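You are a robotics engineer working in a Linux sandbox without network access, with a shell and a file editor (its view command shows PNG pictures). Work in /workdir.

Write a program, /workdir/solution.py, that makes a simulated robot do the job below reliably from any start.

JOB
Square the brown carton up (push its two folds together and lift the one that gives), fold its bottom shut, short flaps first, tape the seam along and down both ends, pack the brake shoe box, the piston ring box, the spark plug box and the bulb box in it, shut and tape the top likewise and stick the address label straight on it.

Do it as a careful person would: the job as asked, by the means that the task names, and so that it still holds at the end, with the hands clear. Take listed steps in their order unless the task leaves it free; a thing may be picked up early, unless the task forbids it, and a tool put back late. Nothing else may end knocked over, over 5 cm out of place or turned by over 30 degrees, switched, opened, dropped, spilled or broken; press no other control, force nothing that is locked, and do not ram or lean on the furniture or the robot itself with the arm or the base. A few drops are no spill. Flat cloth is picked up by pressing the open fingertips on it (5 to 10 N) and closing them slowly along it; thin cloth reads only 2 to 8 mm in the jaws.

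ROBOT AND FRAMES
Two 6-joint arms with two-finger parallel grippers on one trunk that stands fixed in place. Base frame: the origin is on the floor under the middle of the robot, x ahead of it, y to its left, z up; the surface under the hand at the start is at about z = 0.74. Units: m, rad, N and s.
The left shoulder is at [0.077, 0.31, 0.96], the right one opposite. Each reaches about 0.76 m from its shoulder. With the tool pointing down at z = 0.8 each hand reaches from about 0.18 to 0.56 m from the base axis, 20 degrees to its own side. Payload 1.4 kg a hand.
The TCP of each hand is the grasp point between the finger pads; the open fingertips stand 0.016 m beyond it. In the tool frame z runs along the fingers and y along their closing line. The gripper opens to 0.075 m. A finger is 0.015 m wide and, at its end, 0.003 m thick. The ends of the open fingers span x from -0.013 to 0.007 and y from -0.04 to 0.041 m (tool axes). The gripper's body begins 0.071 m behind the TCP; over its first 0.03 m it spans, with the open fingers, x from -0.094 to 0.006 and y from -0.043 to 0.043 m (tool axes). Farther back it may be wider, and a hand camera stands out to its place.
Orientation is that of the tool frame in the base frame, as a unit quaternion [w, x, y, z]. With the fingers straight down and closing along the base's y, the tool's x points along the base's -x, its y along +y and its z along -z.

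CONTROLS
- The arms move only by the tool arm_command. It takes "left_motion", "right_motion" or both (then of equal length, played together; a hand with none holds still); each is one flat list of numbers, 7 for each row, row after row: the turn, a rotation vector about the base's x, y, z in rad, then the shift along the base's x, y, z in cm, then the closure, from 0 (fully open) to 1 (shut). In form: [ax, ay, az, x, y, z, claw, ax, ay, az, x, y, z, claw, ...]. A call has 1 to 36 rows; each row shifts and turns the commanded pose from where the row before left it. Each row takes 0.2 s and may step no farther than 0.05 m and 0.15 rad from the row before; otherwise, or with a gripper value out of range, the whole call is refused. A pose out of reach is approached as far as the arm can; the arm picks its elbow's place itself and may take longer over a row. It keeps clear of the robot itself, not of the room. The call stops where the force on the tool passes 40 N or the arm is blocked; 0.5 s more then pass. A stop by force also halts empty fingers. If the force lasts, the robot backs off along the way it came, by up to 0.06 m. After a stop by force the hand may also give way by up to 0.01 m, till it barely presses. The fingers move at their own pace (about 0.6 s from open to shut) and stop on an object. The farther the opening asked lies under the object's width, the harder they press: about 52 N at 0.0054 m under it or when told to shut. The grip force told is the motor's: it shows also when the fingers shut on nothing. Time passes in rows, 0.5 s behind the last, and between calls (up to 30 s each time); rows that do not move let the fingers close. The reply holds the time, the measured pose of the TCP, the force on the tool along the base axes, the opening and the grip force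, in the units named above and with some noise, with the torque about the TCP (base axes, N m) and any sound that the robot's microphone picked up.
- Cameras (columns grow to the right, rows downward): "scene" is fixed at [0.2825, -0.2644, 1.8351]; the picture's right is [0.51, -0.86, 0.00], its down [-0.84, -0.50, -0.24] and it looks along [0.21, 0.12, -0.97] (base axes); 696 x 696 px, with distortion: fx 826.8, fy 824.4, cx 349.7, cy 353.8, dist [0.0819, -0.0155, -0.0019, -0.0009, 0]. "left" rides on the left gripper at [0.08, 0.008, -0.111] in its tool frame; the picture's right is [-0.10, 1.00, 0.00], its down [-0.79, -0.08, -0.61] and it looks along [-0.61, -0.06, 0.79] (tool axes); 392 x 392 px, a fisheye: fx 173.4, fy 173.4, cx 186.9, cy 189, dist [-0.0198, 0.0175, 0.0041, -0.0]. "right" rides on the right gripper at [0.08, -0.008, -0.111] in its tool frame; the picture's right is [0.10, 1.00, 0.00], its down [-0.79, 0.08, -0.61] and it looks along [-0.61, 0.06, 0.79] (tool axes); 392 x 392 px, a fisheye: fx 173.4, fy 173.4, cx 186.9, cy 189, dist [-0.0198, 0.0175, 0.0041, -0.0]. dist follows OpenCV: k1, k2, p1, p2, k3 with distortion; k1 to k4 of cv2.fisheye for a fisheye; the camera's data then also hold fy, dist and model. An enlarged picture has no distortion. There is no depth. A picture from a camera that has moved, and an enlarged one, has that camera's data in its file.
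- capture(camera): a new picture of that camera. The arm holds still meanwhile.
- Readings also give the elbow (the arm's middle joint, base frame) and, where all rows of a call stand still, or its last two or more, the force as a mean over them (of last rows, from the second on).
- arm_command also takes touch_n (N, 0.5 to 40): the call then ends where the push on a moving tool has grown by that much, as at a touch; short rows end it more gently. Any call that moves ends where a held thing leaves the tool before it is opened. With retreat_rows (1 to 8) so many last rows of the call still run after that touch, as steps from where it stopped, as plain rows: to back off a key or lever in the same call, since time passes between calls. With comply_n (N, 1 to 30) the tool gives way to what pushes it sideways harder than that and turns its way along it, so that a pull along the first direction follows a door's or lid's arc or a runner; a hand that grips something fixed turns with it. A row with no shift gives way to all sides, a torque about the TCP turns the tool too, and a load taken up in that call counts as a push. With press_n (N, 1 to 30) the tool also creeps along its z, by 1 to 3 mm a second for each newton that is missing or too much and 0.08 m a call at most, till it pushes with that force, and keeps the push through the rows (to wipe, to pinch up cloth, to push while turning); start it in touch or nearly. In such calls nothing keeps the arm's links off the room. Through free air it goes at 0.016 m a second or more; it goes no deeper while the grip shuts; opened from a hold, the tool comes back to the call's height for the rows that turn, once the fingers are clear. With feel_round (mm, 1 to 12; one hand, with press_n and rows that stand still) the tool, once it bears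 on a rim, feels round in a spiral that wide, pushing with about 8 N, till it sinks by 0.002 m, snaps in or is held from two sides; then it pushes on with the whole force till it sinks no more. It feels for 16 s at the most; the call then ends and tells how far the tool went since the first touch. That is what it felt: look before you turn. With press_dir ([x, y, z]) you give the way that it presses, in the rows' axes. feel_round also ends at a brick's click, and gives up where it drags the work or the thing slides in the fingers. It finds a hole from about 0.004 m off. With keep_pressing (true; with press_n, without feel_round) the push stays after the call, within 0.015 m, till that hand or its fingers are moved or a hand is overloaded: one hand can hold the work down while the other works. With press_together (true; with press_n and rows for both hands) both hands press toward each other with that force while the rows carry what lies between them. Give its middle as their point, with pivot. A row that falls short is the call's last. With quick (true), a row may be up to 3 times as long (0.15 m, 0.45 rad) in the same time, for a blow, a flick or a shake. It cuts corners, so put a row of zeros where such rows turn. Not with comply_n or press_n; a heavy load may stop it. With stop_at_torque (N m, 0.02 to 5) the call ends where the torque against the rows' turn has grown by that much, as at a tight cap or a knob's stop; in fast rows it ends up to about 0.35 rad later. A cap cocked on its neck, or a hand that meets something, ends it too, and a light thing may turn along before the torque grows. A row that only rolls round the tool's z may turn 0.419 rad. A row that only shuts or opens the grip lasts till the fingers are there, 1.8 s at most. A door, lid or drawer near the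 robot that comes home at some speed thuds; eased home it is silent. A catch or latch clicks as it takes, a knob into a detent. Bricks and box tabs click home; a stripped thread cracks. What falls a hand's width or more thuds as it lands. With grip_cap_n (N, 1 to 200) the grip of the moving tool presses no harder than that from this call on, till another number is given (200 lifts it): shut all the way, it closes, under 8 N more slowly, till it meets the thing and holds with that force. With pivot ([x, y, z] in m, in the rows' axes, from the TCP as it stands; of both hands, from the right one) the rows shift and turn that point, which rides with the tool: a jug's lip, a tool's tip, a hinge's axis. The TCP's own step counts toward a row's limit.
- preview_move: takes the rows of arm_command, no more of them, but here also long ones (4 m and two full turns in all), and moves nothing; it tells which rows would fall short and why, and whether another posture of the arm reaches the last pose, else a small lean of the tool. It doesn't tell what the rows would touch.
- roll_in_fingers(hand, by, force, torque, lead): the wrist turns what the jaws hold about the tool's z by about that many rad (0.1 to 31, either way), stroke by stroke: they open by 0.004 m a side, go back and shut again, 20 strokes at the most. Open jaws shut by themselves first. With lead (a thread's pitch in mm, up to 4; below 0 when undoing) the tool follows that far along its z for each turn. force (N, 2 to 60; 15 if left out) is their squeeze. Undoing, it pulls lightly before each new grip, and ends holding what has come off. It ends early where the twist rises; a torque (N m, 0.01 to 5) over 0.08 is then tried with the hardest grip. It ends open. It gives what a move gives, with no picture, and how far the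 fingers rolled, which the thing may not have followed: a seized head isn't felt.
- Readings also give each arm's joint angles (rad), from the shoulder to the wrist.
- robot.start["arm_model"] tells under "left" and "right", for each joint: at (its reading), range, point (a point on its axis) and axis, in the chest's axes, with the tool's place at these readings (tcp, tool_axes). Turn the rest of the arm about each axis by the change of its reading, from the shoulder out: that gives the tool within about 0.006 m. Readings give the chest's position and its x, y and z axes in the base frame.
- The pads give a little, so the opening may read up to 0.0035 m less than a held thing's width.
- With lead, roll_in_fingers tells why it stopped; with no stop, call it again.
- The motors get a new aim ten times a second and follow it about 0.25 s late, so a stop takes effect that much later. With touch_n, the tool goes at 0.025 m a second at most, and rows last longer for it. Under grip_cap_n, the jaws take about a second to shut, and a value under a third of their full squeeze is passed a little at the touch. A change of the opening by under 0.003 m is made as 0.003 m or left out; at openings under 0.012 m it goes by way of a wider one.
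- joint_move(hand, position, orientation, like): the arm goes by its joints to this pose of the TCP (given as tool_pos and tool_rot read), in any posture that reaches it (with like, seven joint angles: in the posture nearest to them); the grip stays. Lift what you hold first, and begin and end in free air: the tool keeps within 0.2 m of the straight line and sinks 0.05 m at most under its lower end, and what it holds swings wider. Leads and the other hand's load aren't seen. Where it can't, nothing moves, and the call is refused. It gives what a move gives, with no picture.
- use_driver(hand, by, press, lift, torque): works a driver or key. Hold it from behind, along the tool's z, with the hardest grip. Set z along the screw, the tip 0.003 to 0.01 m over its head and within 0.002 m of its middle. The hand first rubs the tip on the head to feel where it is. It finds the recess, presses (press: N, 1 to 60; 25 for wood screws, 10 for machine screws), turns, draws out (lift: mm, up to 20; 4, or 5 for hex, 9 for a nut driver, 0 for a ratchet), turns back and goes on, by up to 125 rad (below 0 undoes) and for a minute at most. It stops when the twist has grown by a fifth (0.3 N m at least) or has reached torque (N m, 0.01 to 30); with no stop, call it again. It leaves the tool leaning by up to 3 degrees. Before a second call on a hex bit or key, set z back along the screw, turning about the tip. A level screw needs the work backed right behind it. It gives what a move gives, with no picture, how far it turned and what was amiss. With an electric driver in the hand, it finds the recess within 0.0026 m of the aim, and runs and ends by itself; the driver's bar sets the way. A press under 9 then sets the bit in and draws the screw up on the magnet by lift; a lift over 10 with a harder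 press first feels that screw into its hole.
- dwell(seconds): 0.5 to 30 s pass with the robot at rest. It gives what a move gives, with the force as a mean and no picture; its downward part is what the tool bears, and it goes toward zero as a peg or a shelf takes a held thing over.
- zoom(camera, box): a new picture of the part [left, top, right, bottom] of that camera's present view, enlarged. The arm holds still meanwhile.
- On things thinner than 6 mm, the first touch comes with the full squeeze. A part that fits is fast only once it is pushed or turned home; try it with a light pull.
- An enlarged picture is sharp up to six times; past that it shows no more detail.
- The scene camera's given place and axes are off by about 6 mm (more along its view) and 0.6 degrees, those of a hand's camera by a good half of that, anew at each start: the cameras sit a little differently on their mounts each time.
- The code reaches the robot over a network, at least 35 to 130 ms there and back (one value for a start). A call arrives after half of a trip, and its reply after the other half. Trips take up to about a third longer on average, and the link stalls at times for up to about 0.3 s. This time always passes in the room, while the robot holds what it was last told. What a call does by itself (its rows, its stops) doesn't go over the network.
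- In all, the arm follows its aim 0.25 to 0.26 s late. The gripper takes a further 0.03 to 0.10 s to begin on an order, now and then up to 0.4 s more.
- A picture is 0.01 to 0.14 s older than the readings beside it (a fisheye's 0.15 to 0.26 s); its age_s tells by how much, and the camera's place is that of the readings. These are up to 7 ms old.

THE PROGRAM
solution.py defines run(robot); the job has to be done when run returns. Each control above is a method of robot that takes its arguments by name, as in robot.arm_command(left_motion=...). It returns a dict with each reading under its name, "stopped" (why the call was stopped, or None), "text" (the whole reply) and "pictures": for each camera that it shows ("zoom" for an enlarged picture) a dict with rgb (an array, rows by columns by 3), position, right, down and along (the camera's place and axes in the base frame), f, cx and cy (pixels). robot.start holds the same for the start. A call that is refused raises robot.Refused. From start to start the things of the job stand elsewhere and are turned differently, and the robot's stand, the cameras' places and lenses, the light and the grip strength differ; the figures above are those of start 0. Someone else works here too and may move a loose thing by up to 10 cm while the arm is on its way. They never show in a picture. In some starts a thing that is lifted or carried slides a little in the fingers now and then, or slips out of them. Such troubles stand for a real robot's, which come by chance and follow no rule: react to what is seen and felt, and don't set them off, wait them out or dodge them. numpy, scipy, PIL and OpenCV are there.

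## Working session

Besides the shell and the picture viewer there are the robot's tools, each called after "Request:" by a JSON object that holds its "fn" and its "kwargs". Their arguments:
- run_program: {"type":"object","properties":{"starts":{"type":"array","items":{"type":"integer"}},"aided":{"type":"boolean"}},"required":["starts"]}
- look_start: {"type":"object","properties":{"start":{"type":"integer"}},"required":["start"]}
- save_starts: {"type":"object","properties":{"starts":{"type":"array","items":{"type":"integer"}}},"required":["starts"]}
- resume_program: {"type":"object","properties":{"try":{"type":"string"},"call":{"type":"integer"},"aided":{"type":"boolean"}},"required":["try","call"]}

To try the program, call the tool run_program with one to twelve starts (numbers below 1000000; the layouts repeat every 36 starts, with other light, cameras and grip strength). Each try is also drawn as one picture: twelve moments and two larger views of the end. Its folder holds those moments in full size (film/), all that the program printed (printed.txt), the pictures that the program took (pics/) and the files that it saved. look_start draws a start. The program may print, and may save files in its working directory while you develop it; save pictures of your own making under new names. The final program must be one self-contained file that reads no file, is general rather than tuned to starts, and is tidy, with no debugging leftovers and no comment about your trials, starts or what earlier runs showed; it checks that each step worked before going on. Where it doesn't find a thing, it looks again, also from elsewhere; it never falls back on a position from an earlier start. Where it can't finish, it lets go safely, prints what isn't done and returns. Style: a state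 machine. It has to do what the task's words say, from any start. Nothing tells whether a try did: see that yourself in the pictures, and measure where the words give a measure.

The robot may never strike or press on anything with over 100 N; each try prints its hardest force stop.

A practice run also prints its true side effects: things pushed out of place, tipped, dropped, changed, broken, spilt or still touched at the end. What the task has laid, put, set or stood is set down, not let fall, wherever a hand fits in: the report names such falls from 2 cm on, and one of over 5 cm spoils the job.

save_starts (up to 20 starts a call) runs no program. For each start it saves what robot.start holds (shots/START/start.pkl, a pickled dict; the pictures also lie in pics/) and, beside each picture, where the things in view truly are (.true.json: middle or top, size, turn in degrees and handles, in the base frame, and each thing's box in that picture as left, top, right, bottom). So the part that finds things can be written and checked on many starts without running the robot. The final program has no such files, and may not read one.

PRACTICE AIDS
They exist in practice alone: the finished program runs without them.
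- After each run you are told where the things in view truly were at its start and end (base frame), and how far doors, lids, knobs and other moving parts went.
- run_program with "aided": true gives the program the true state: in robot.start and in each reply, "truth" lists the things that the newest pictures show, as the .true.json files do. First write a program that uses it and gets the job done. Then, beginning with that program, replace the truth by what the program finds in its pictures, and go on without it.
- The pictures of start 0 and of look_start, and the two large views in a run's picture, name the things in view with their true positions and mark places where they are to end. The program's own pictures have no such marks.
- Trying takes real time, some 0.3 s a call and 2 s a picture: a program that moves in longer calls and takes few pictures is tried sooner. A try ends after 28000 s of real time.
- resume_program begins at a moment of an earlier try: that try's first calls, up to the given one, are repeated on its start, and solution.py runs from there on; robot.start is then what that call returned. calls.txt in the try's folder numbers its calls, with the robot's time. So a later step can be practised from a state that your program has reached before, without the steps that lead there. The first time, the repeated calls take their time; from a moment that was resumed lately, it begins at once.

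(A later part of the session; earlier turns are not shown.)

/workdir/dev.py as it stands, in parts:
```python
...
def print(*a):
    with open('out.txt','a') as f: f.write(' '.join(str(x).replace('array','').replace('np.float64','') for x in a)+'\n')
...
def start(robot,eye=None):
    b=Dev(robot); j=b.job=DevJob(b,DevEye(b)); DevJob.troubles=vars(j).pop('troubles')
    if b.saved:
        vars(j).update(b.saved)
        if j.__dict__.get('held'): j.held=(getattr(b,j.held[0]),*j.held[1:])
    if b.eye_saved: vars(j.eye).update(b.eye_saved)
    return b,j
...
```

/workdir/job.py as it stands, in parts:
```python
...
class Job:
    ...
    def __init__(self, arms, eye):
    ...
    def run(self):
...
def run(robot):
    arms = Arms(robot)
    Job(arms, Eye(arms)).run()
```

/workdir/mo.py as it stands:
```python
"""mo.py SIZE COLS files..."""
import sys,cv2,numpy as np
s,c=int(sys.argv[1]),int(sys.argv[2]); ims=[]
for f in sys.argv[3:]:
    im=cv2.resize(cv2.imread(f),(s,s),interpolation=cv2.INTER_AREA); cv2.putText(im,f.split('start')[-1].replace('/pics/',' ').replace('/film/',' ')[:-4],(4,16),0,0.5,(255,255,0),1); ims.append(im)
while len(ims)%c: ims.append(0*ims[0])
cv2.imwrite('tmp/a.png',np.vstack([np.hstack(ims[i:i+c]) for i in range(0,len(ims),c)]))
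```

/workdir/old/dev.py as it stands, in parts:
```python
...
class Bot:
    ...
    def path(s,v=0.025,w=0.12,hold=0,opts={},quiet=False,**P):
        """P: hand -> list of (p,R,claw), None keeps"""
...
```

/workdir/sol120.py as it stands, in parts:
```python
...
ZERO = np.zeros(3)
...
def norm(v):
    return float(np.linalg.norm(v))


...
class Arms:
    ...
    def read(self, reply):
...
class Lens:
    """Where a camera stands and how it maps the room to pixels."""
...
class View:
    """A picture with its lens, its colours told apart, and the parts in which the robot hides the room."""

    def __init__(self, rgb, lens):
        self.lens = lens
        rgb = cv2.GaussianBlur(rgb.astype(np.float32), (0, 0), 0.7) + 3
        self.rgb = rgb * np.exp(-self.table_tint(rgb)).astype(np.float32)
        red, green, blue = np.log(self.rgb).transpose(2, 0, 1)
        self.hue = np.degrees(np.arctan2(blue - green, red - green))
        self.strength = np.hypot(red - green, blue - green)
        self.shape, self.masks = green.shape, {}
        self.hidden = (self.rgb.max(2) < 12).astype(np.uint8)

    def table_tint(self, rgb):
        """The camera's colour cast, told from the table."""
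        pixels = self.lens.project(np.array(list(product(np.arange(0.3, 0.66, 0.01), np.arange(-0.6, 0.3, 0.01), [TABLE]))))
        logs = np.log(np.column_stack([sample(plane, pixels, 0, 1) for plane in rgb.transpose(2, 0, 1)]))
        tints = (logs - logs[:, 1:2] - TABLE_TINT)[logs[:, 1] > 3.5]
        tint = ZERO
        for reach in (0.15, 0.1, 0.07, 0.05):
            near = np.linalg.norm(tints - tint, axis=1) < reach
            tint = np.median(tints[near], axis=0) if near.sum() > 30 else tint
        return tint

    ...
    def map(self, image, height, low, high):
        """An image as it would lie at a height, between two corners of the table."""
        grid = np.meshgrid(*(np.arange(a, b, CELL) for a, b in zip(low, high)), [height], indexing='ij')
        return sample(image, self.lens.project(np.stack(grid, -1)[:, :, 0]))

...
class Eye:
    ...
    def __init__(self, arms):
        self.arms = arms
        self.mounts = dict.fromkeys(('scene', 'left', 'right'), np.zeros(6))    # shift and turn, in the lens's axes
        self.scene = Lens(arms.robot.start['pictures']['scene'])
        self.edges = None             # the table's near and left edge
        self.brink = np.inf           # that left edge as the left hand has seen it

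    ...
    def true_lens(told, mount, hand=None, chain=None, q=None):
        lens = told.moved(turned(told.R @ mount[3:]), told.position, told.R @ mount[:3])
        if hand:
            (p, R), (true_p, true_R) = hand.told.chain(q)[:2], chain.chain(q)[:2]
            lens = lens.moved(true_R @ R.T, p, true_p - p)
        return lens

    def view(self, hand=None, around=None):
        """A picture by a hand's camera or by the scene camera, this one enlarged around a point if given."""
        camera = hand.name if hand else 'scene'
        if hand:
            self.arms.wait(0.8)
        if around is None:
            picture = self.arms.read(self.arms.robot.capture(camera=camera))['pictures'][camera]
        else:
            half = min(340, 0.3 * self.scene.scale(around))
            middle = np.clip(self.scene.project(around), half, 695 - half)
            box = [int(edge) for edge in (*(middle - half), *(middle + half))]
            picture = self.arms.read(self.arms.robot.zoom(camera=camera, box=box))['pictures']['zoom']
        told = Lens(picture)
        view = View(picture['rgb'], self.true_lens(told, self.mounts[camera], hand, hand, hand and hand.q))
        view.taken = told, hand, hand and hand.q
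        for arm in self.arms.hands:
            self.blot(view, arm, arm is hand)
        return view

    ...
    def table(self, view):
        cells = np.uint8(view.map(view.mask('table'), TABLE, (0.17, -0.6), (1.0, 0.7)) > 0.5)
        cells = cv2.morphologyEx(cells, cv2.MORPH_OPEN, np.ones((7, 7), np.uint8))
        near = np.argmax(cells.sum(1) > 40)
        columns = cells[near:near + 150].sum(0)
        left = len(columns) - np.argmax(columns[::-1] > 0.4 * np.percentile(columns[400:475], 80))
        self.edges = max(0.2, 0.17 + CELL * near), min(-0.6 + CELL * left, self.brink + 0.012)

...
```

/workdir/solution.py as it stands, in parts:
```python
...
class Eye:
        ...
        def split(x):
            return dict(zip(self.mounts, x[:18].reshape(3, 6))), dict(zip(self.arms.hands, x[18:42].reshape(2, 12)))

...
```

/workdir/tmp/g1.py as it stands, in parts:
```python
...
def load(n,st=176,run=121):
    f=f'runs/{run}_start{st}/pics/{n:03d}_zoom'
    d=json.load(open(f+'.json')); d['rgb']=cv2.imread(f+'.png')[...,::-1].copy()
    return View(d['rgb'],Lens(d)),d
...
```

View /workdir/tmp/a.png

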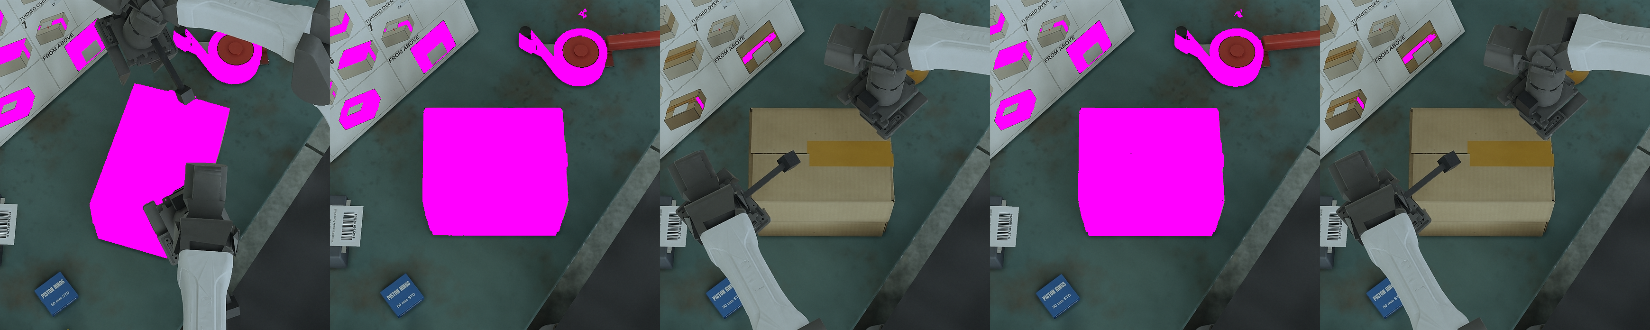

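```bash
cd /workdir && python3 - <<'E'
import re
def sub(f,a,b):
    s=open(f).read(); assert s.count(a)==1,(f,a,s.count(a)); open(f,'w').write(s.replace(a,b))
import glob
def where(a):
    r=[f for f in ('vis.py','eye.py','job.py','plan.py','arm.py') if a in open(f).read()]; assert len(r)==1,(a,r); return r[0]
for a,b in [
 ("    def __init__(self, rgb, lens):\n        self.lens = lens\n","    def __init__(self, rgb, lens, tint=ZERO):\n        self.lens = lens\n"),
 ("        self.rgb = rgb * np.exp(-self.table_tint(rgb)).astype(np.float32)\n","        self.tint = self.table_tint(rgb, tint)\n        self.rgb = rgb * np.exp(-self.tint).astype(np.float32)\n"),
 ('    def table_tint(self, rgb):\n        """The camera\'s colour cast, told from the table."""\n','    def table_tint(self, rgb, tint):\n        """The camera\'s colour cast, told from the table, near the one expected."""\n'),
 ("        tint = ZERO\n        for reach in (0.15","        for reach in (0.15"),
 ("        self.edges = None             # the table's near and left edge\n","        self.tint = View(arms.robot.start['pictures']['scene']['rgb'], self.scene).tint\n        self.edges = None             # the table's near and left edge\n"),
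 ("        view = View(picture['rgb'], self.true_lens(told, self.mounts[camera], hand, hand, hand and hand.q))\n","        lens = self.true_lens(told, self.mounts[camera], hand, hand, hand and hand.q)\n        view = View(picture['rgb'], lens, ZERO if hand else self.tint)\n"),
]: sub(where(a),a,b)
E
python3 fin.py; diff sol120.py solution.py
cat > tmp/g2.py <<'E'
import sys,json,cv2,glob,numpy as np
from multiprocessing import Pool
sys.path.insert(0,'/workdir')
from solution import *
cv2.setNumThreads(1)
def raw(f):
    d=json.load(open(f[:-4]+'.json')); d['rgb']=cv2.imread(f)[...,::-1].copy()
    v=View.__new__(View); v.lens=Lens(d)
    return v,cv2.GaussianBlur(d['rgb'].astype(np.float32),(0,0),0.7)+3
def one(run):
    v,r=raw(run+'/pics/000_scene.png'); t0=v.table_tint(r,ZERO)
    old,new=[],[]
    for f in sorted(glob.glob(run+'/pics/*_zoom.png')+glob.glob(run+'/pics/*_scene.png')):
        v,r=raw(f); old.append(v.table_tint(r,ZERO)); new.append(v.table_tint(r,t0))
    old,new=np.array(old),np.array(new); m=np.median(new,axis=0); N=lambda a:np.linalg.norm(a,axis=-1)
    return '%s start %s vs median %.3f | n %d | off>0.05: old %d new %d | max new %.3f | changed>0.01: %d'%(run[5:],t0.round(2),N(t0-m),len(old),(N(old-m)>0.05).sum(),(N(new-m)>0.05).sum(),N(new-m).max(),(N(new-old)>0.01).sum())
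runs=sorted(glob.glob('runs/12[01]_start*')+glob.glob('runs/117_start*'))
with Pool(4) as p: print('\n'.join(p.map(one,runs)))
E
nproc; time timeout 120 python3 tmp/g2.py; for s in $(seq 168 179); do stat -c "%y" runs/121_start$s/pics/000_scene.png runs/121_start$s/film.png | cut -c12-19 | tr '\n' ' '; echo $s; done
```

```text
1029c1029
<     def __init__(self, rgb, lens):
---
>     def __init__(self, rgb, lens, tint=ZERO):
1032c1032,1033
<         self.rgb = rgb * np.exp(-self.table_tint(rgb)).astype(np.float32)
---
>         self.tint = self.table_tint(rgb, tint)
>         self.rgb = rgb * np.exp(-self.tint).astype(np.float32)
1039,1040c1040,1041
<     def table_tint(self, rgb):
<         """The camera's colour cast, told from the table."""
---
>     def table_tint(self, rgb, tint):
>         """The camera's colour cast, told from the table, near the one expected."""
1044d1044
<         tint = ZERO
1234a1235
>         self.tint = View(arms.robot.start['pictures']['scene']['rgb'], self.scene).tint
1260c1261,1262
<         view = View(picture['rgb'], self.true_lens(told, self.mounts[camera], hand, hand, hand and hand.q))
---
>         lens = self.true_lens(told, self.mounts[camera], hand, hand, hand and hand.q)
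>         view = View(picture['rgb'], lens, ZERO if hand else self.tint)
2
117_start132 start [-0.02  0.   -0.03] vs median 0.008 | n 89 | off>0.05: old 0 new 0 | max new 0.014 | changed>0.01: 0
117_start133 start [ 0.06  0.   -0.07] vs median 0.008 | n 46 | off>0.05: old 0 new 0 | max new 0.022 | changed>0.01: 0
117_start134 start [ 0.05  0.   -0.04] vs median 0.008 | n 82 | off>0.05: old 0 new 0 | max new 0.012 | changed>0.01: 0
117_start135 start [ 0.04  0.   -0.05] vs median 0.013 | n 78 | off>0.05: old 0 new 0 | max new 0.018 | changed>0.01: 0
117_start136 start [ 0.02  0.   -0.02] vs median 0.011 | n 73 | off>0.05: old 0 new 0 | max new 0.013 | changed>0.01: 0
117_start137 start [-0.01  0.   -0.01] vs median 0.002 | n 160 | off>0.05: old 0 new 0 | max new 0.029 | changed>0.01: 0
117_start138 start [-0.06  0.   -0.01] vs median 0.014 | n 166 | off>0.05: old 0 new 0 | max new 0.014 | changed>0.01: 0
117_start139 start [ 0.07  0.   -0.03] vs median 0.003 | n 30 | off>0.05: old 0 new 0 | max new 0.003 | changed>0.01: 0
117_start140 start [ 0.01  0.   -0.03] vs median 0.009 | n 84 | off>0.05: old 0 new 0 | max new 0.012 | changed>0.01: 0
117_start141 start [-0.01  0.   -0.02] vs median 0.013 | n 20 | off>0.05: old 0 new 0 | max new 0.013 | changed>0.01: 0
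117_start142 start [-0.01  0.   -0.03] vs median 0.016 | n 91 | off>0.05: old 0 new 0 | max new 0.016 | changed>0.01: 0
117_start143 start [ 0.03  0.   -0.06] vs median 0.009 | n 76 | off>0.05: old 0 new 0 | max new 0.013 | changed>0.01: 0
120_start144 start [-0.    0.   -0.01] vs median 0.014 | n 83 | off>0.05: old 0 new 0 | max new 0.016 | changed>0.01: 0
120_start145 start [ 0.    0.   -0.05] vs median 0.014 | n 80 | off>0.05: old 0 new 0 | max new 0.017 | changed>0.01: 0
120_start146 start [-0.01  0.   -0.01] vs median 0.008 | n 100 | off>0.05: old 0 new 0 | max new 0.014 | changed>0.01: 0
120_start147 start [ 0.06  0.   -0.07] vs median 0.008 | n 71 | off>0.05: old 0 new 0 | max new 0.014 | changed>0.01: 0
120_start148 start [-0.    0.   -0.01] vs median 0.011 | n 74 | off>0.05: old 0 new 0 | max new 0.012 | changed>0.01: 0
120_start149 start [-0.    0.   -0.03] vs median 0.010 | n 80 | off>0.05: old 0 new 0 | max new 0.013 | changed>0.01: 0
120_start150 start [-0.    0.   -0.04] vs median 0.009 | n 79 | off>0.05: old 0 new 0 | max new 0.014 | changed>0.01: 0
120_start151 start [ 0.    0.   -0.07] vs median 0.010 | n 71 | off>0.05: old 0 new 0 | max new 0.016 | changed>0.01: 0
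120_start152 start [ 0.02  0.   -0.03] vs median 0.011 | n 73 | off>0.05: old 0 new 0 | max new 0.013 | changed>0.01: 0
120_start153 start [ 0.01  0.   -0.02] vs median 0.009 | n 86 | off>0.05: old 0 new 0 | max new 0.015 | changed>0.01: 0
120_start154 start [-0.03  0.   -0.01] vs median 0.009 | n 86 | off>0.05: old 0 new 0 | max new 0.012 | changed>0.01: 0
120_start155 start [-0.02  0.   -0.01] vs median 0.010 | n 82 | off>0.05: old 0 new 0 | max new 0.014 | changed>0.01: 0
121_start168 start [-0.01  0.   -0.01] vs median 0.014 | n 78 | off>0.05: old 0 new 0 | max new 0.015 | changed>0.01: 0
121_start169 start [ 0.02  0.   -0.04] vs median 0.008 | n 77 | off>0.05: old 0 new 0 | max new 0.012 | changed>0.01: 0
121_start170 start [ 0.1   0.   -0.04] vs median 0.009 | n 80 | off>0.05: old 0 new 0 | max new 0.012 | changed>0.01: 0
121_start171 start [-0.04  0.    0.01] vs median 0.011 | n 74 | off>0.05: old 0 new 0 | max new 0.017 | changed>0.01: 0
121_start172 start [-0.01  0.   -0.05] vs median 0.011 | n 82 | off>0.05: old 0 new 0 | max new 0.011 | changed>0.01: 0
121_start173 start [ 0.02  0.   -0.01] vs median 0.013 | n 79 | off>0.05: old 0 new 0 | max new 0.019 | changed>0.01: 0
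121_start174 start [ 0.01  0.   -0.03] vs median 0.004 | n 75 | off>0.05: old 0 new 0 | max new 0.008 | changed>0.01: 0
121_start175 start [-0.    0.   -0.03] vs median 0.006 | n 72 | off>0.05: old 0 new 0 | max new 0.015 | changed>0.01: 0
121_start176 start [-0.11  0.    0.02] vs median 0.012 | n 79 | off>0.05: old 24 new 0 | max new 0.014 | changed>0.01: 24
121_start177 start [ 0.02  0.   -0.05] vs median 0.010 | n 91 | off>0.05: old 0 new 0 | max new 0.018 | changed>0.01: 0
121_start178 start [-0.06  0.    0.01] vs median 0.013 | n 78 | off>0.05: old 0 new 0 | max new 0.013 | changed>0.01: 0
121_start179 start [-0.02  0.   -0.03] vs median 0.009 | n 85 | off>0.05: old 0 new 0 | max new 0.014 | changed>0.01: 0
00:00:00 00:00:00 168
00:00:00 00:00:00 169
00:00:00 00:00:00 170
00:00:00 00:00:00 171
00:00:00 00:00:00 172
00:00:00 00:00:00 173
00:00:00 00:00:00 174
00:00:00 00:00:00 175
00:00:00 00:00:00 176
00:00:00 00:00:00 177
00:00:00 00:00:00 178
00:00:00 00:00:00 179
real	0m56.232s
user	1m37.274s
sys	0m7.329s
```

```bash
cd /workdir && cp solution.py sol122.py && python3 -c "import solution"
```

```text
(no output)
```

Request:
{"fn": "run_program", "kwargs": {"starts": [176,157,161,165], "aided": false}}

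```text
start 176: the program ran to its end; ended at 1797 s after 849 calls; force stops 0; side effects: none; picture: runs/122_start176/film.png
truly, at the start (base frame, m): brown carton middle [0.417, -0.263, 0.742], turned -85.0 degrees; brake shoe box middle [0.292, 0.103, 0.758], turned 126.0 degrees; brown carton inside top [0.372, -0.267, 0.828], turned -85.0 degrees; piston ring box middle [0.428, 0.148, 0.75], turned -107.0 degrees; spark plug box middle [0.344, -0.057, 0.752], turned -152.0 degrees; bulb box middle [0.453, -0.008, 0.759], turned 84.0 degrees; address label middle [0.599, 0.129, 0.815], turned -56.0 degrees; brown carton left bottom flap middle [0.324, -0.235, 0.749], turned to 0.0 degrees (shut 90.0, open 0.0); brown carton front bottom flap middle [0.323, -0.271, 0.742], turned to 0.0 degrees (shut 90.0, open 0.0); brown carton left wall middle [0.414, -0.228, 0.749], turned to 2.0 degrees (shut 90.0, open 0.0); brown carton back bottom flap middle [0.337, -0.44, 0.752], turned to 0.0 degrees (shut 90.0, open 0.0); brown carton left top flap middle [0.503, -0.221, 0.749], turned to 0.0 degrees (shut 90.0, open 0.0); brown carton front top flap middle [0.51, -0.255, 0.742], turned to 0.0 degrees (shut 90.0, open 0.0); brown carton back wall middle [0.431, -0.432, 0.752], turned to 178.0 degrees (shut 90.0, open 0.0); brown carton back top flap middle [0.524, -0.425, 0.752], turned to 0.0 degrees (shut 90.0, open 0.0)
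truly, at the end (base frame, m): brown carton middle [0.467, -0.179, 0.792], turned -84.0 degrees; bulb box middle [0.351, -0.183, 0.784], turned -86.0 degrees; address label middle [0.336, -0.196, 0.845], turned -176.0 degrees; brown carton right top flap middle [0.388, -0.267, 0.839], turned to 89.9 degrees (shut 90.0, open 0.0); brown carton right wall middle [0.393, -0.31, 0.792], turned to 89.2 degrees (shut 90.0, open 0.0); brown carton back top flap middle [0.338, -0.194, 0.843], turned to 90.1 degrees (shut 90.0, open 0.0); brown carton back wall middle [0.295, -0.198, 0.792], turned to 90.8 degrees (shut 90.0, open 0.0); brown carton front top flap middle [0.424, -0.183, 0.843], turned to 90.2 degrees (shut 90.0, open 0.0); red tape gun middle [0.501, -0.665, 0.769], turned 22.0 degrees
truly, parts that move: brown carton left bottom flap turns from 90 (shut) to 0 (open) degrees: 0 at the start, 0 to 128.9 on the way, 89.7 at the end; brown carton front bottom flap turns from 90 (shut) to 0 (open) degrees: 0 at the start, -0.5 to 90.3 on the way, 90 at the end; brown carton left wall turns from 90 (shut) to 0 (open) degrees: 2 at the start, 2 to 135 on the way, 89.2 at the end; brown carton back bottom flap turns from 90 (shut) to 0 (open) degrees: 0 at the start, -7 to 90.3 on the way, 90 at the end; brown carton left top flap turns from 90 (shut) to 0 (open) degrees: 0 at the start, 0 to 107.5 on the way, 89.9 at the end; brown carton front top flap turns from 90 (shut) to 0 (open) degrees: 0 at the start, -1.6 to 90.3 on the way, 90.2 at the end; brown carton back wall turns from 90 (shut) to 0 (open) degrees: 178 at the start, 45 to 178 on the way, 90.8 at the end; brown carton back top flap turns from 90 (shut) to 0 (open) degrees: 0 at the start, -7.9 to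 90.3 on the way, 90.1 at the end
tape: a move was cut short: stopped in row 10 (right hand): the held thing left the tool; the commanded pose is now the measured one
tape: a move was cut short: stopped in row 4 (right hand): the held thing left the tool; the commanded pose is now the measured one

start 157: the program ran to its end; ended at 2012 s after 950 calls; force stops 0; side effects: none; picture: runs/122_start157/film.png
truly, at the start (base frame, m): brown carton middle [0.357, -0.195, 0.742], turned -95.0 degrees; brake shoe box middle [0.272, 0.045, 0.758], turned -64.0 degrees; brown carton inside top [0.312, -0.192, 0.828], turned -95.0 degrees; piston ring box middle [0.501, 0.106, 0.75], turned -41.0 degrees; spark plug box middle [0.398, -0.008, 0.752], turned -145.0 degrees; bulb box middle [0.619, -0.012, 0.759], turned 46.0 degrees; address label middle [0.626, 0.175, 0.815], turned -122.0 degrees; brown carton front bottom flap middle [0.263, -0.188, 0.742], turned to 0.0 degrees (shut 90.0, open 0.0); brown carton left bottom flap middle [0.27, -0.153, 0.749], turned to 0.0 degrees (shut 90.0, open 0.0); brown carton back bottom flap middle [0.25, -0.357, 0.752], turned to 0.0 degrees (shut 90.0, open 0.0); brown carton left wall middle [0.36, -0.16, 0.749], turned to 2.0 degrees (shut 90.0, open 0.0); brown carton back wall middle [0.343, -0.365, 0.752], turned to 178.0 degrees (shut 90.0, open 0.0); brown carton front top flap middle [0.45, -0.203, 0.742], turned to 0.0 degrees (shut 90.0, open 0.0); brown carton left top flap middle [0.449, -0.168, 0.749], turned to 0.0 degrees (shut 90.0, open 0.0); brown carton back top flap middle [0.437, -0.372, 0.752], turned to 0.0 degrees (shut 90.0, open 0.0); red tape gun middle [0.445, -0.559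, 0.769], turned 3.0 degrees
truly, at the end (base frame, m): brown carton middle [0.465, -0.049, 0.792], turned -72.0 degrees; bulb box middle [0.352, -0.084, 0.784], turned 102.0 degrees; address label middle [0.35, -0.094, 0.845], turned -162.0 degrees; red tape gun middle [0.439, -0.561, 0.769], turned 4.0 degrees; brown carton right wall middle [0.42, -0.193, 0.792], turned to 88.4 degrees (shut 90.0, open 0.0); brown carton right top flap middle [0.406, -0.153, 0.839], turned to 90.0 degrees (shut 90.0, open 0.0); brown carton back top flap middle [0.342, -0.093, 0.843], turned to 90.1 degrees (shut 90.0, open 0.0); brown carton back wall middle [0.301, -0.106, 0.792], turned to 91.6 degrees (shut 90.0, open 0.0)
truly, parts that move: brown carton front bottom flap turns from 90 (shut) to 0 (open) degrees: 0 at the start, 0 to 90.3 on the way, 90 at the end; brown carton left bottom flap turns from 90 (shut) to 0 (open) degrees: 0 at the start, 0 to 127.7 on the way, 89.7 at the end; brown carton back bottom flap turns from 90 (shut) to 0 (open) degrees: 0 at the start, -7.5 to 90.3 on the way, 90 at the end; brown carton left wall turns from 90 (shut) to 0 (open) degrees: 2 at the start, 2 to 135 on the way, 88.4 at the end; brown carton back wall turns from 90 (shut) to 0 (open) degrees: 178 at the start, 45 to 178 on the way, 91.6 at the end; brown carton front top flap turns from 90 (shut) to 0 (open) degrees: 0 at the start, -2 to 90.3 on the way, 90.2 at the end; brown carton left top flap turns from 90 (shut) to 0 (open) degrees: 0 at the start, 0 to 106.4 on the way, 90 at the end; brown carton back top flap turns from 90 (shut) to 0 (open) degrees: 0 at the start, -8.3 to 90.3 on the way, 90.1 at the end
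clear: a move was cut short: stopped in row 6 (left hand): the held thing left the tool; the commanded pose is now the measured one
tape: a move was cut short: stopped in row 30 (right hand): the held thing left the tool; the commanded pose is now the measured one
tape: a move was cut short: stopped in row 1 (right hand): the held thing left the tool; the commanded pose is now the measured one

start 161: the program ran to its end; ended at 1553 s after 718 calls; force stops 0; side effects: none; picture: runs/122_start161/film.png
truly, at the start (base frame, m): brown carton middle [0.391, -0.129, 0.742], turned -80.0 degrees; brake shoe box middle [0.305, 0.06, 0.758], turned -170.0 degrees; brown carton inside top [0.347, -0.136, 0.828], turned -80.0 degrees; piston ring box middle [0.327, 0.247, 0.75], turned 83.0 degrees; spark plug box middle [0.573, 0.08, 0.752], turned -93.0 degrees; bulb box middle [0.417, 0.2, 0.759], turned 119.0 degrees; address label middle [0.531, 0.276, 0.815], turned -105.0 degrees; brown carton left bottom flap middle [0.297, -0.109, 0.749], turned to 0.0 degrees (shut 90.0, open 0.0); brown carton front bottom flap middle [0.299, -0.144, 0.742], turned to 0.0 degrees (shut 90.0, open 0.0); brown carton left wall middle [0.385, -0.094, 0.749], turned to 2.0 degrees (shut 90.0, open 0.0); brown carton left top flap middle [0.474, -0.079, 0.749], turned to 0.0 degrees (shut 90.0, open 0.0); brown carton back bottom flap middle [0.327, -0.312, 0.752], turned to 0.0 degrees (shut 90.0, open 0.0); brown carton front top flap middle [0.484, -0.113, 0.742], turned to 0.0 degrees (shut 90.0, open 0.0); brown carton back wall middle [0.42, -0.296, 0.752], turned to 178.0 degrees (shut 90.0, open 0.0); brown carton right bottom flap middle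 [0.337, -0.346, 0.745], turned to -0.0 degrees (shut 90.0, open 0.0); brown carton right wall middle [0.425, -0.331, 0.745], turned to 2.0 degrees (shut 90.0, open 0.0)
truly, at the end (base frame, m): brown carton middle [0.477, -0.054, 0.792], turned -67.0 degrees; bulb box middle [0.372, -0.094, 0.784], turned -70.0 degrees; address label middle [0.358, -0.111, 0.845], turned -158.0 degrees; red tape gun middle [0.413, -0.513, 0.769], turned -4.0 degrees
truly, parts that move: brown carton left bottom flap turns from 90 (shut) to 0 (open) degrees: 0 at the start, 0 to 126.3 on the way, 89.7 at the end; brown carton front bottom flap turns from 90 (shut) to 0 (open) degrees: 0 at the start, -1.5 to 90.3 on the way, 90.2 at the end; brown carton left wall turns from 90 (shut) to 0 (open) degrees: 2 at the start, 2 to 135 on the way, 87.8 at the end; brown carton left top flap turns from 90 (shut) to 0 (open) degrees: 0 at the start, 0 to 104.9 on the way, 89.9 at the end; brown carton back bottom flap turns from 90 (shut) to 0 (open) degrees: 0 at the start, -8.5 to 90.3 on the way, 90 at the end; brown carton front top flap turns from 90 (shut) to 0 (open) degrees: 0 at the start, -1.7 to 90.3 on the way, 90.2 at the end; brown carton back wall turns from 90 (shut) to 0 (open) degrees: 178 at the start, 45 to 178 on the way, 92.2 at the end; brown carton right bottom flap turns from 90 (shut) to 0 (open) degrees: -0 at the start, -0 to 121.9 on the way, 89.7 at the end

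start 165: the program ran to its end; ended at 1576 s after 762 calls; force stops 0; side effects: none; picture: runs/122_start165/film.png
truly, at the start (base frame, m): brown carton middle [0.337, -0.182, 0.742], turned -70.0 degrees; brake shoe box middle [0.314, 0.203, 0.758], turned -117.0 degrees; brown carton inside top [0.295, -0.197, 0.828], turned -70.0 degrees; piston ring box middle [0.443, 0.1, 0.75], turned -21.0 degrees; spark plug box middle [0.372, 0.023, 0.752], turned 7.0 degrees; bulb box middle [0.563, 0.0, 0.759], turned -54.0 degrees; address label middle [0.663, 0.111, 0.815], turned -93.0 degrees; brown carton left wall middle [0.325, -0.149, 0.749], turned to 2.0 degrees (shut 90.0, open 0.0); brown carton left bottom flap middle [0.241, -0.18, 0.749], turned to 0.0 degrees (shut 90.0, open 0.0); brown carton front bottom flap middle [0.249, -0.214, 0.742], turned to 0.0 degrees (shut 90.0, open 0.0); brown carton left top flap middle [0.41, -0.118, 0.749], turned to 0.0 degrees (shut 90.0, open 0.0); brown carton front top flap middle [0.425, -0.15, 0.742], turned to 0.0 degrees (shut 90.0, open 0.0); brown carton back wall middle [0.396, -0.341, 0.752], turned to 178.0 degrees (shut 90.0, open 0.0); brown carton back bottom flap middle [0.307, -0.374, 0.752], turned to 0.0 degrees (shut 90.0, open 0.0); brown carton back top flap middle [0.484, -0.309, 0.752], turned to 0.0 degrees (shut 90.0, open 0.0)
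truly, at the end (base frame, m): brown carton middle [0.47, -0.044, 0.792], turned -67.0 degrees; bulb box middle [0.36, -0.086, 0.784], turned 109.0 degrees; address label middle [0.356, -0.1, 0.845], turned -157.0 degrees; red tape gun middle [0.485, -0.651, 0.769], turned 31.0 degrees; brown carton right top flap middle [0.422, -0.15, 0.839], turned to 89.9 degrees (shut 90.0, open 0.0); brown carton right wall middle [0.438, -0.19, 0.792], turned to 90.6 degrees (shut 90.0, open 0.0); brown carton back wall middle [0.31, -0.111, 0.792], turned to 89.4 degrees (shut 90.0, open 0.0)
truly, parts that move: brown carton left wall turns from 90 (shut) to 0 (open) degrees: 2 at the start, 2 to 135 on the way, 90.6 at the end; brown carton left bottom flap turns from 90 (shut) to 0 (open) degrees: 0 at the start, 0 to 127.2 on the way, 89.7 at the end; brown carton front bottom flap turns from 90 (shut) to 0 (open) degrees: 0 at the start, -0.2 to 90.3 on the way, 90 at the end; brown carton left top flap turns from 90 (shut) to 0 (open) degrees: 0 at the start, 0 to 108.3 on the way, 89.9 at the end; brown carton front top flap turns from 90 (shut) to 0 (open) degrees: 0 at the start, -2 to 90.3 on the way, 90.2 at the end; brown carton back wall turns from 90 (shut) to 0 (open) degrees: 178 at the start, 45 to 178 on the way, 89.4 at the end; brown carton back bottom flap turns from 90 (shut) to 0 (open) degrees: 0 at the start, -7 to 90.3 on the way, 90 at the end; brown carton back top flap turns from 90 (shut) to 0 (open) degrees: 0 at the start, -8.4 to 90.3 on the way, 90.1 at the end
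```

```bash
cd /workdir; cmp solution.py sol122.py && cmp solution.py runs/122_start176/solution.py && echo same
cat > tmp/pick2.py <<'E'
import glob,os,sys
runs=[f'runs/121_start{s}' for s in range(168,180) if s!=176]+[f'runs/122_start{s}' for s in (176,157,161,165)]
def nums(r,k): return sorted(int(os.path.basename(f).split('_')[0]) for f in glob.glob(f'{r}/pics/*_{k}.png'))
out=[]
for r in runs:
    z,s=nums(r,'zoom'),nums(r,'scene')
    gaps=[i for i in range(len(s)-1) if s[i+1]-s[i]>90]
    last=s[gaps[-1]]
    n={'end':z[-1],'in':[a for a in z if a>last][1],'bot':[a for a in z if a<s[gaps[-1]-3]][-5]}[sys.argv[1]]
    out.append(f'{r}/pics/{n:03d}_zoom.png')
print(' '.join(out))
E
for m in end in bot; do python3 mo.py 270 5 $(python3 tmp/pick2.py $m) && cp tmp/a.png tmp/$m.png; done
for r in runs/12[012]_start*; do echo "$r slips $(grep -c 'held thing left' $r/printed.txt) notin $(grep -c 'is not in the' $r/printed.txt) blocked $(grep -c 'was blocked' $r/printed.txt) force $(grep -c 'passed its limit' $r/printed.txt) notdone $(grep -c 'Not done' $r/printed.txt)"; done
```

```text
same
runs/120_start144 slips 1 notin 1 blocked 2 force 0 notdone 0
runs/120_start145 slips 1 notin 0 blocked 0 force 0 notdone 0
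runs/120_start146 slips 0 notin 0 blocked 2 force 1 notdone 0
runs/120_start147 slips 0 notin 0 blocked 0 force 0 notdone 0
runs/120_start148 slips 0 notin 0 blocked 0 force 0 notdone 0
runs/120_start149 slips 2 notin 0 blocked 0 force 0 notdone 0
runs/120_start150 slips 0 notin 0 blocked 0 force 0 notdone 0
runs/120_start151 slips 0 notin 0 blocked 0 force 0 notdone 0
runs/120_start152 slips 0 notin 0 blocked 0 force 0 notdone 0
runs/120_start153 slips 2 notin 0 blocked 0 force 0 notdone 0
runs/120_start154 slips 3 notin 0 blocked 0 force 0 notdone 0
runs/120_start155 slips 3 notin 0 blocked 0 force 0 notdone 0
runs/121_start168 slips 0 notin 0 blocked 2 force 0 notdone 0
runs/121_start169 slips 1 notin 0 blocked 0 force 0 notdone 0
runs/121_start170 slips 1 notin 0 blocked 0 force 0 notdone 0
runs/121_start171 slips 0 notin 0 blocked 0 force 0 notdone 0
runs/121_start172 slips 0 notin 0 blocked 0 force 0 notdone 0
runs/121_start173 slips 0 notin 1 blocked 0 force 0 notdone 0
runs/121_start174 slips 0 notin 0 blocked 0 force 0 notdone 0
runs/121_start175 slips 0 notin 0 blocked 0 force 0 notdone 0
runs/121_start176 slips 0 notin 0 blocked 0 force 0 notdone 1
runs/121_start177 slips 1 notin 0 blocked 0 force 1 notdone 0
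runs/121_start178 slips 1 notin 0 blocked 0 force 1 notdone 0
runs/121_start179 slips 1 notin 0 blocked 0 force 1 notdone 0
runs/122_start157 slips 3 notin 0 blocked 0 force 0 notdone 0
runs/122_start161 slips 0 notin 0 blocked 0 force 0 notdone 0
runs/122_start165 slips 0 notin 0 blocked 0 force 0 notdone 0
runs/122_start176 slips 2 notin 0 blocked 0 force 0 notdone 0
```

View /workdir/tmp/end.png

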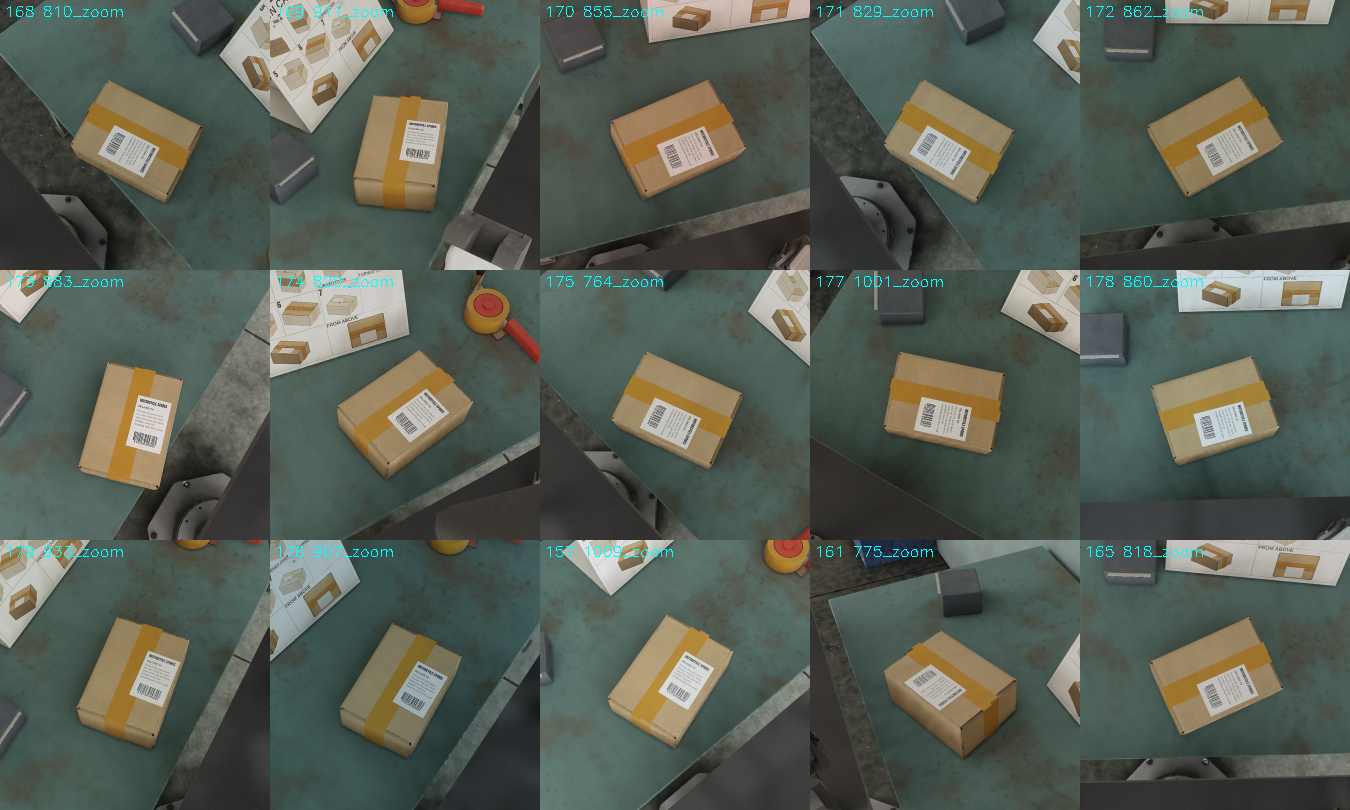

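View /workdir/tmp/in.png

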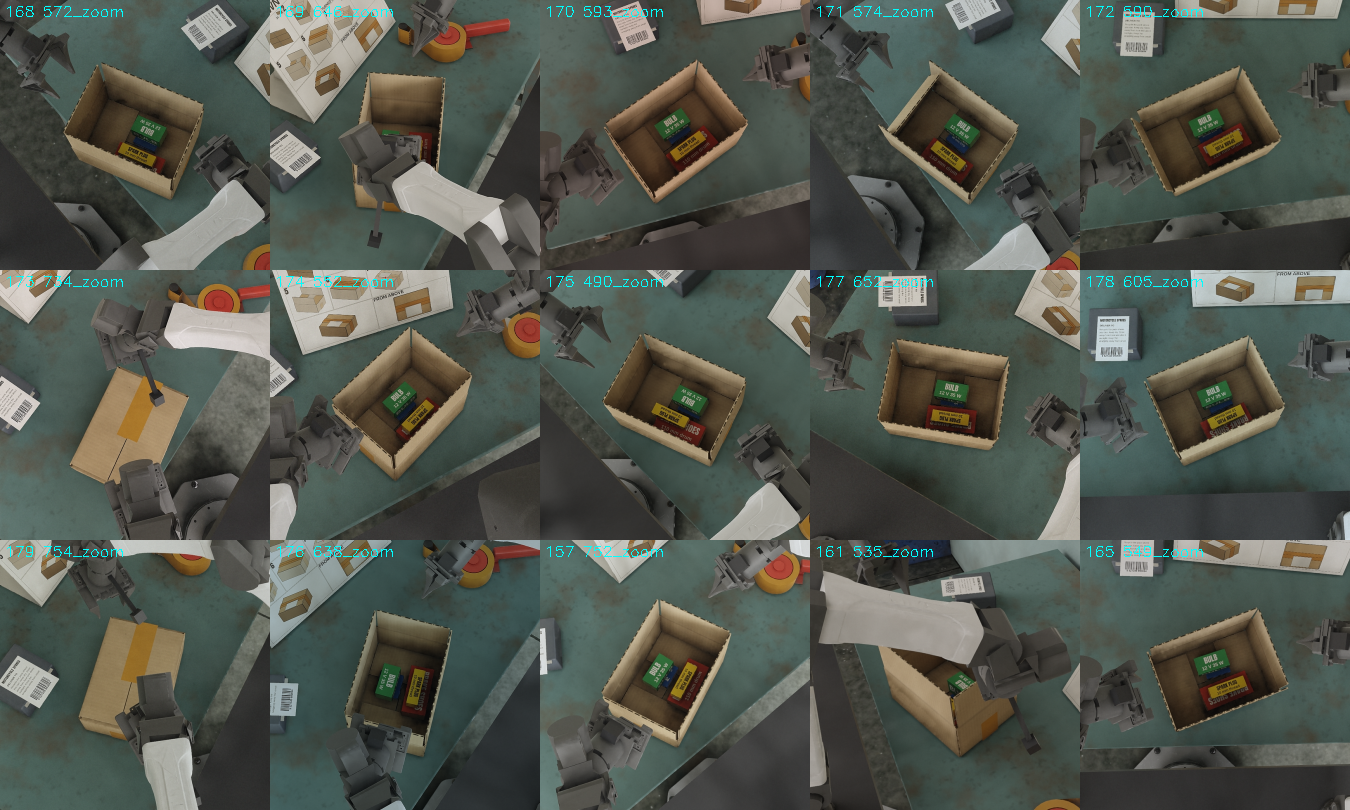

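View /workdir/tmp/bot.png

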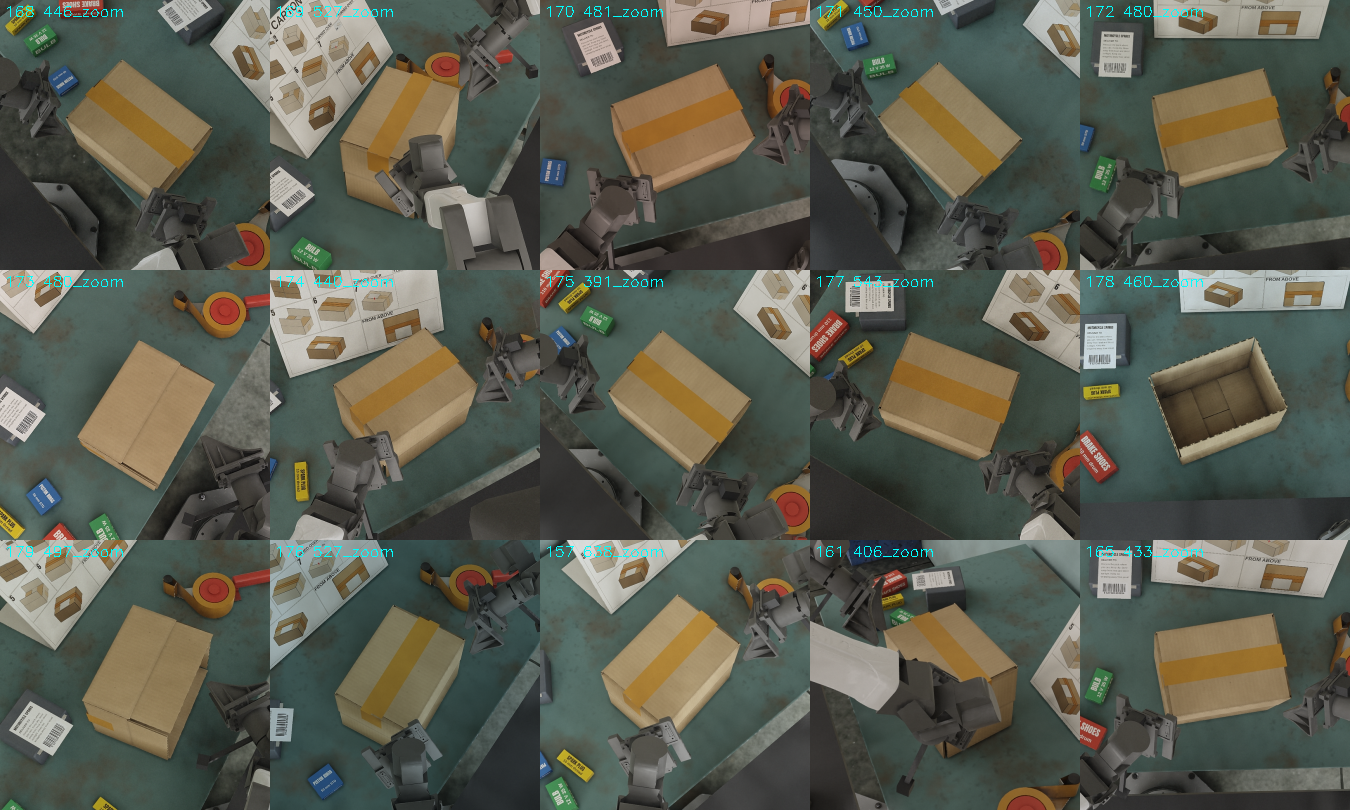

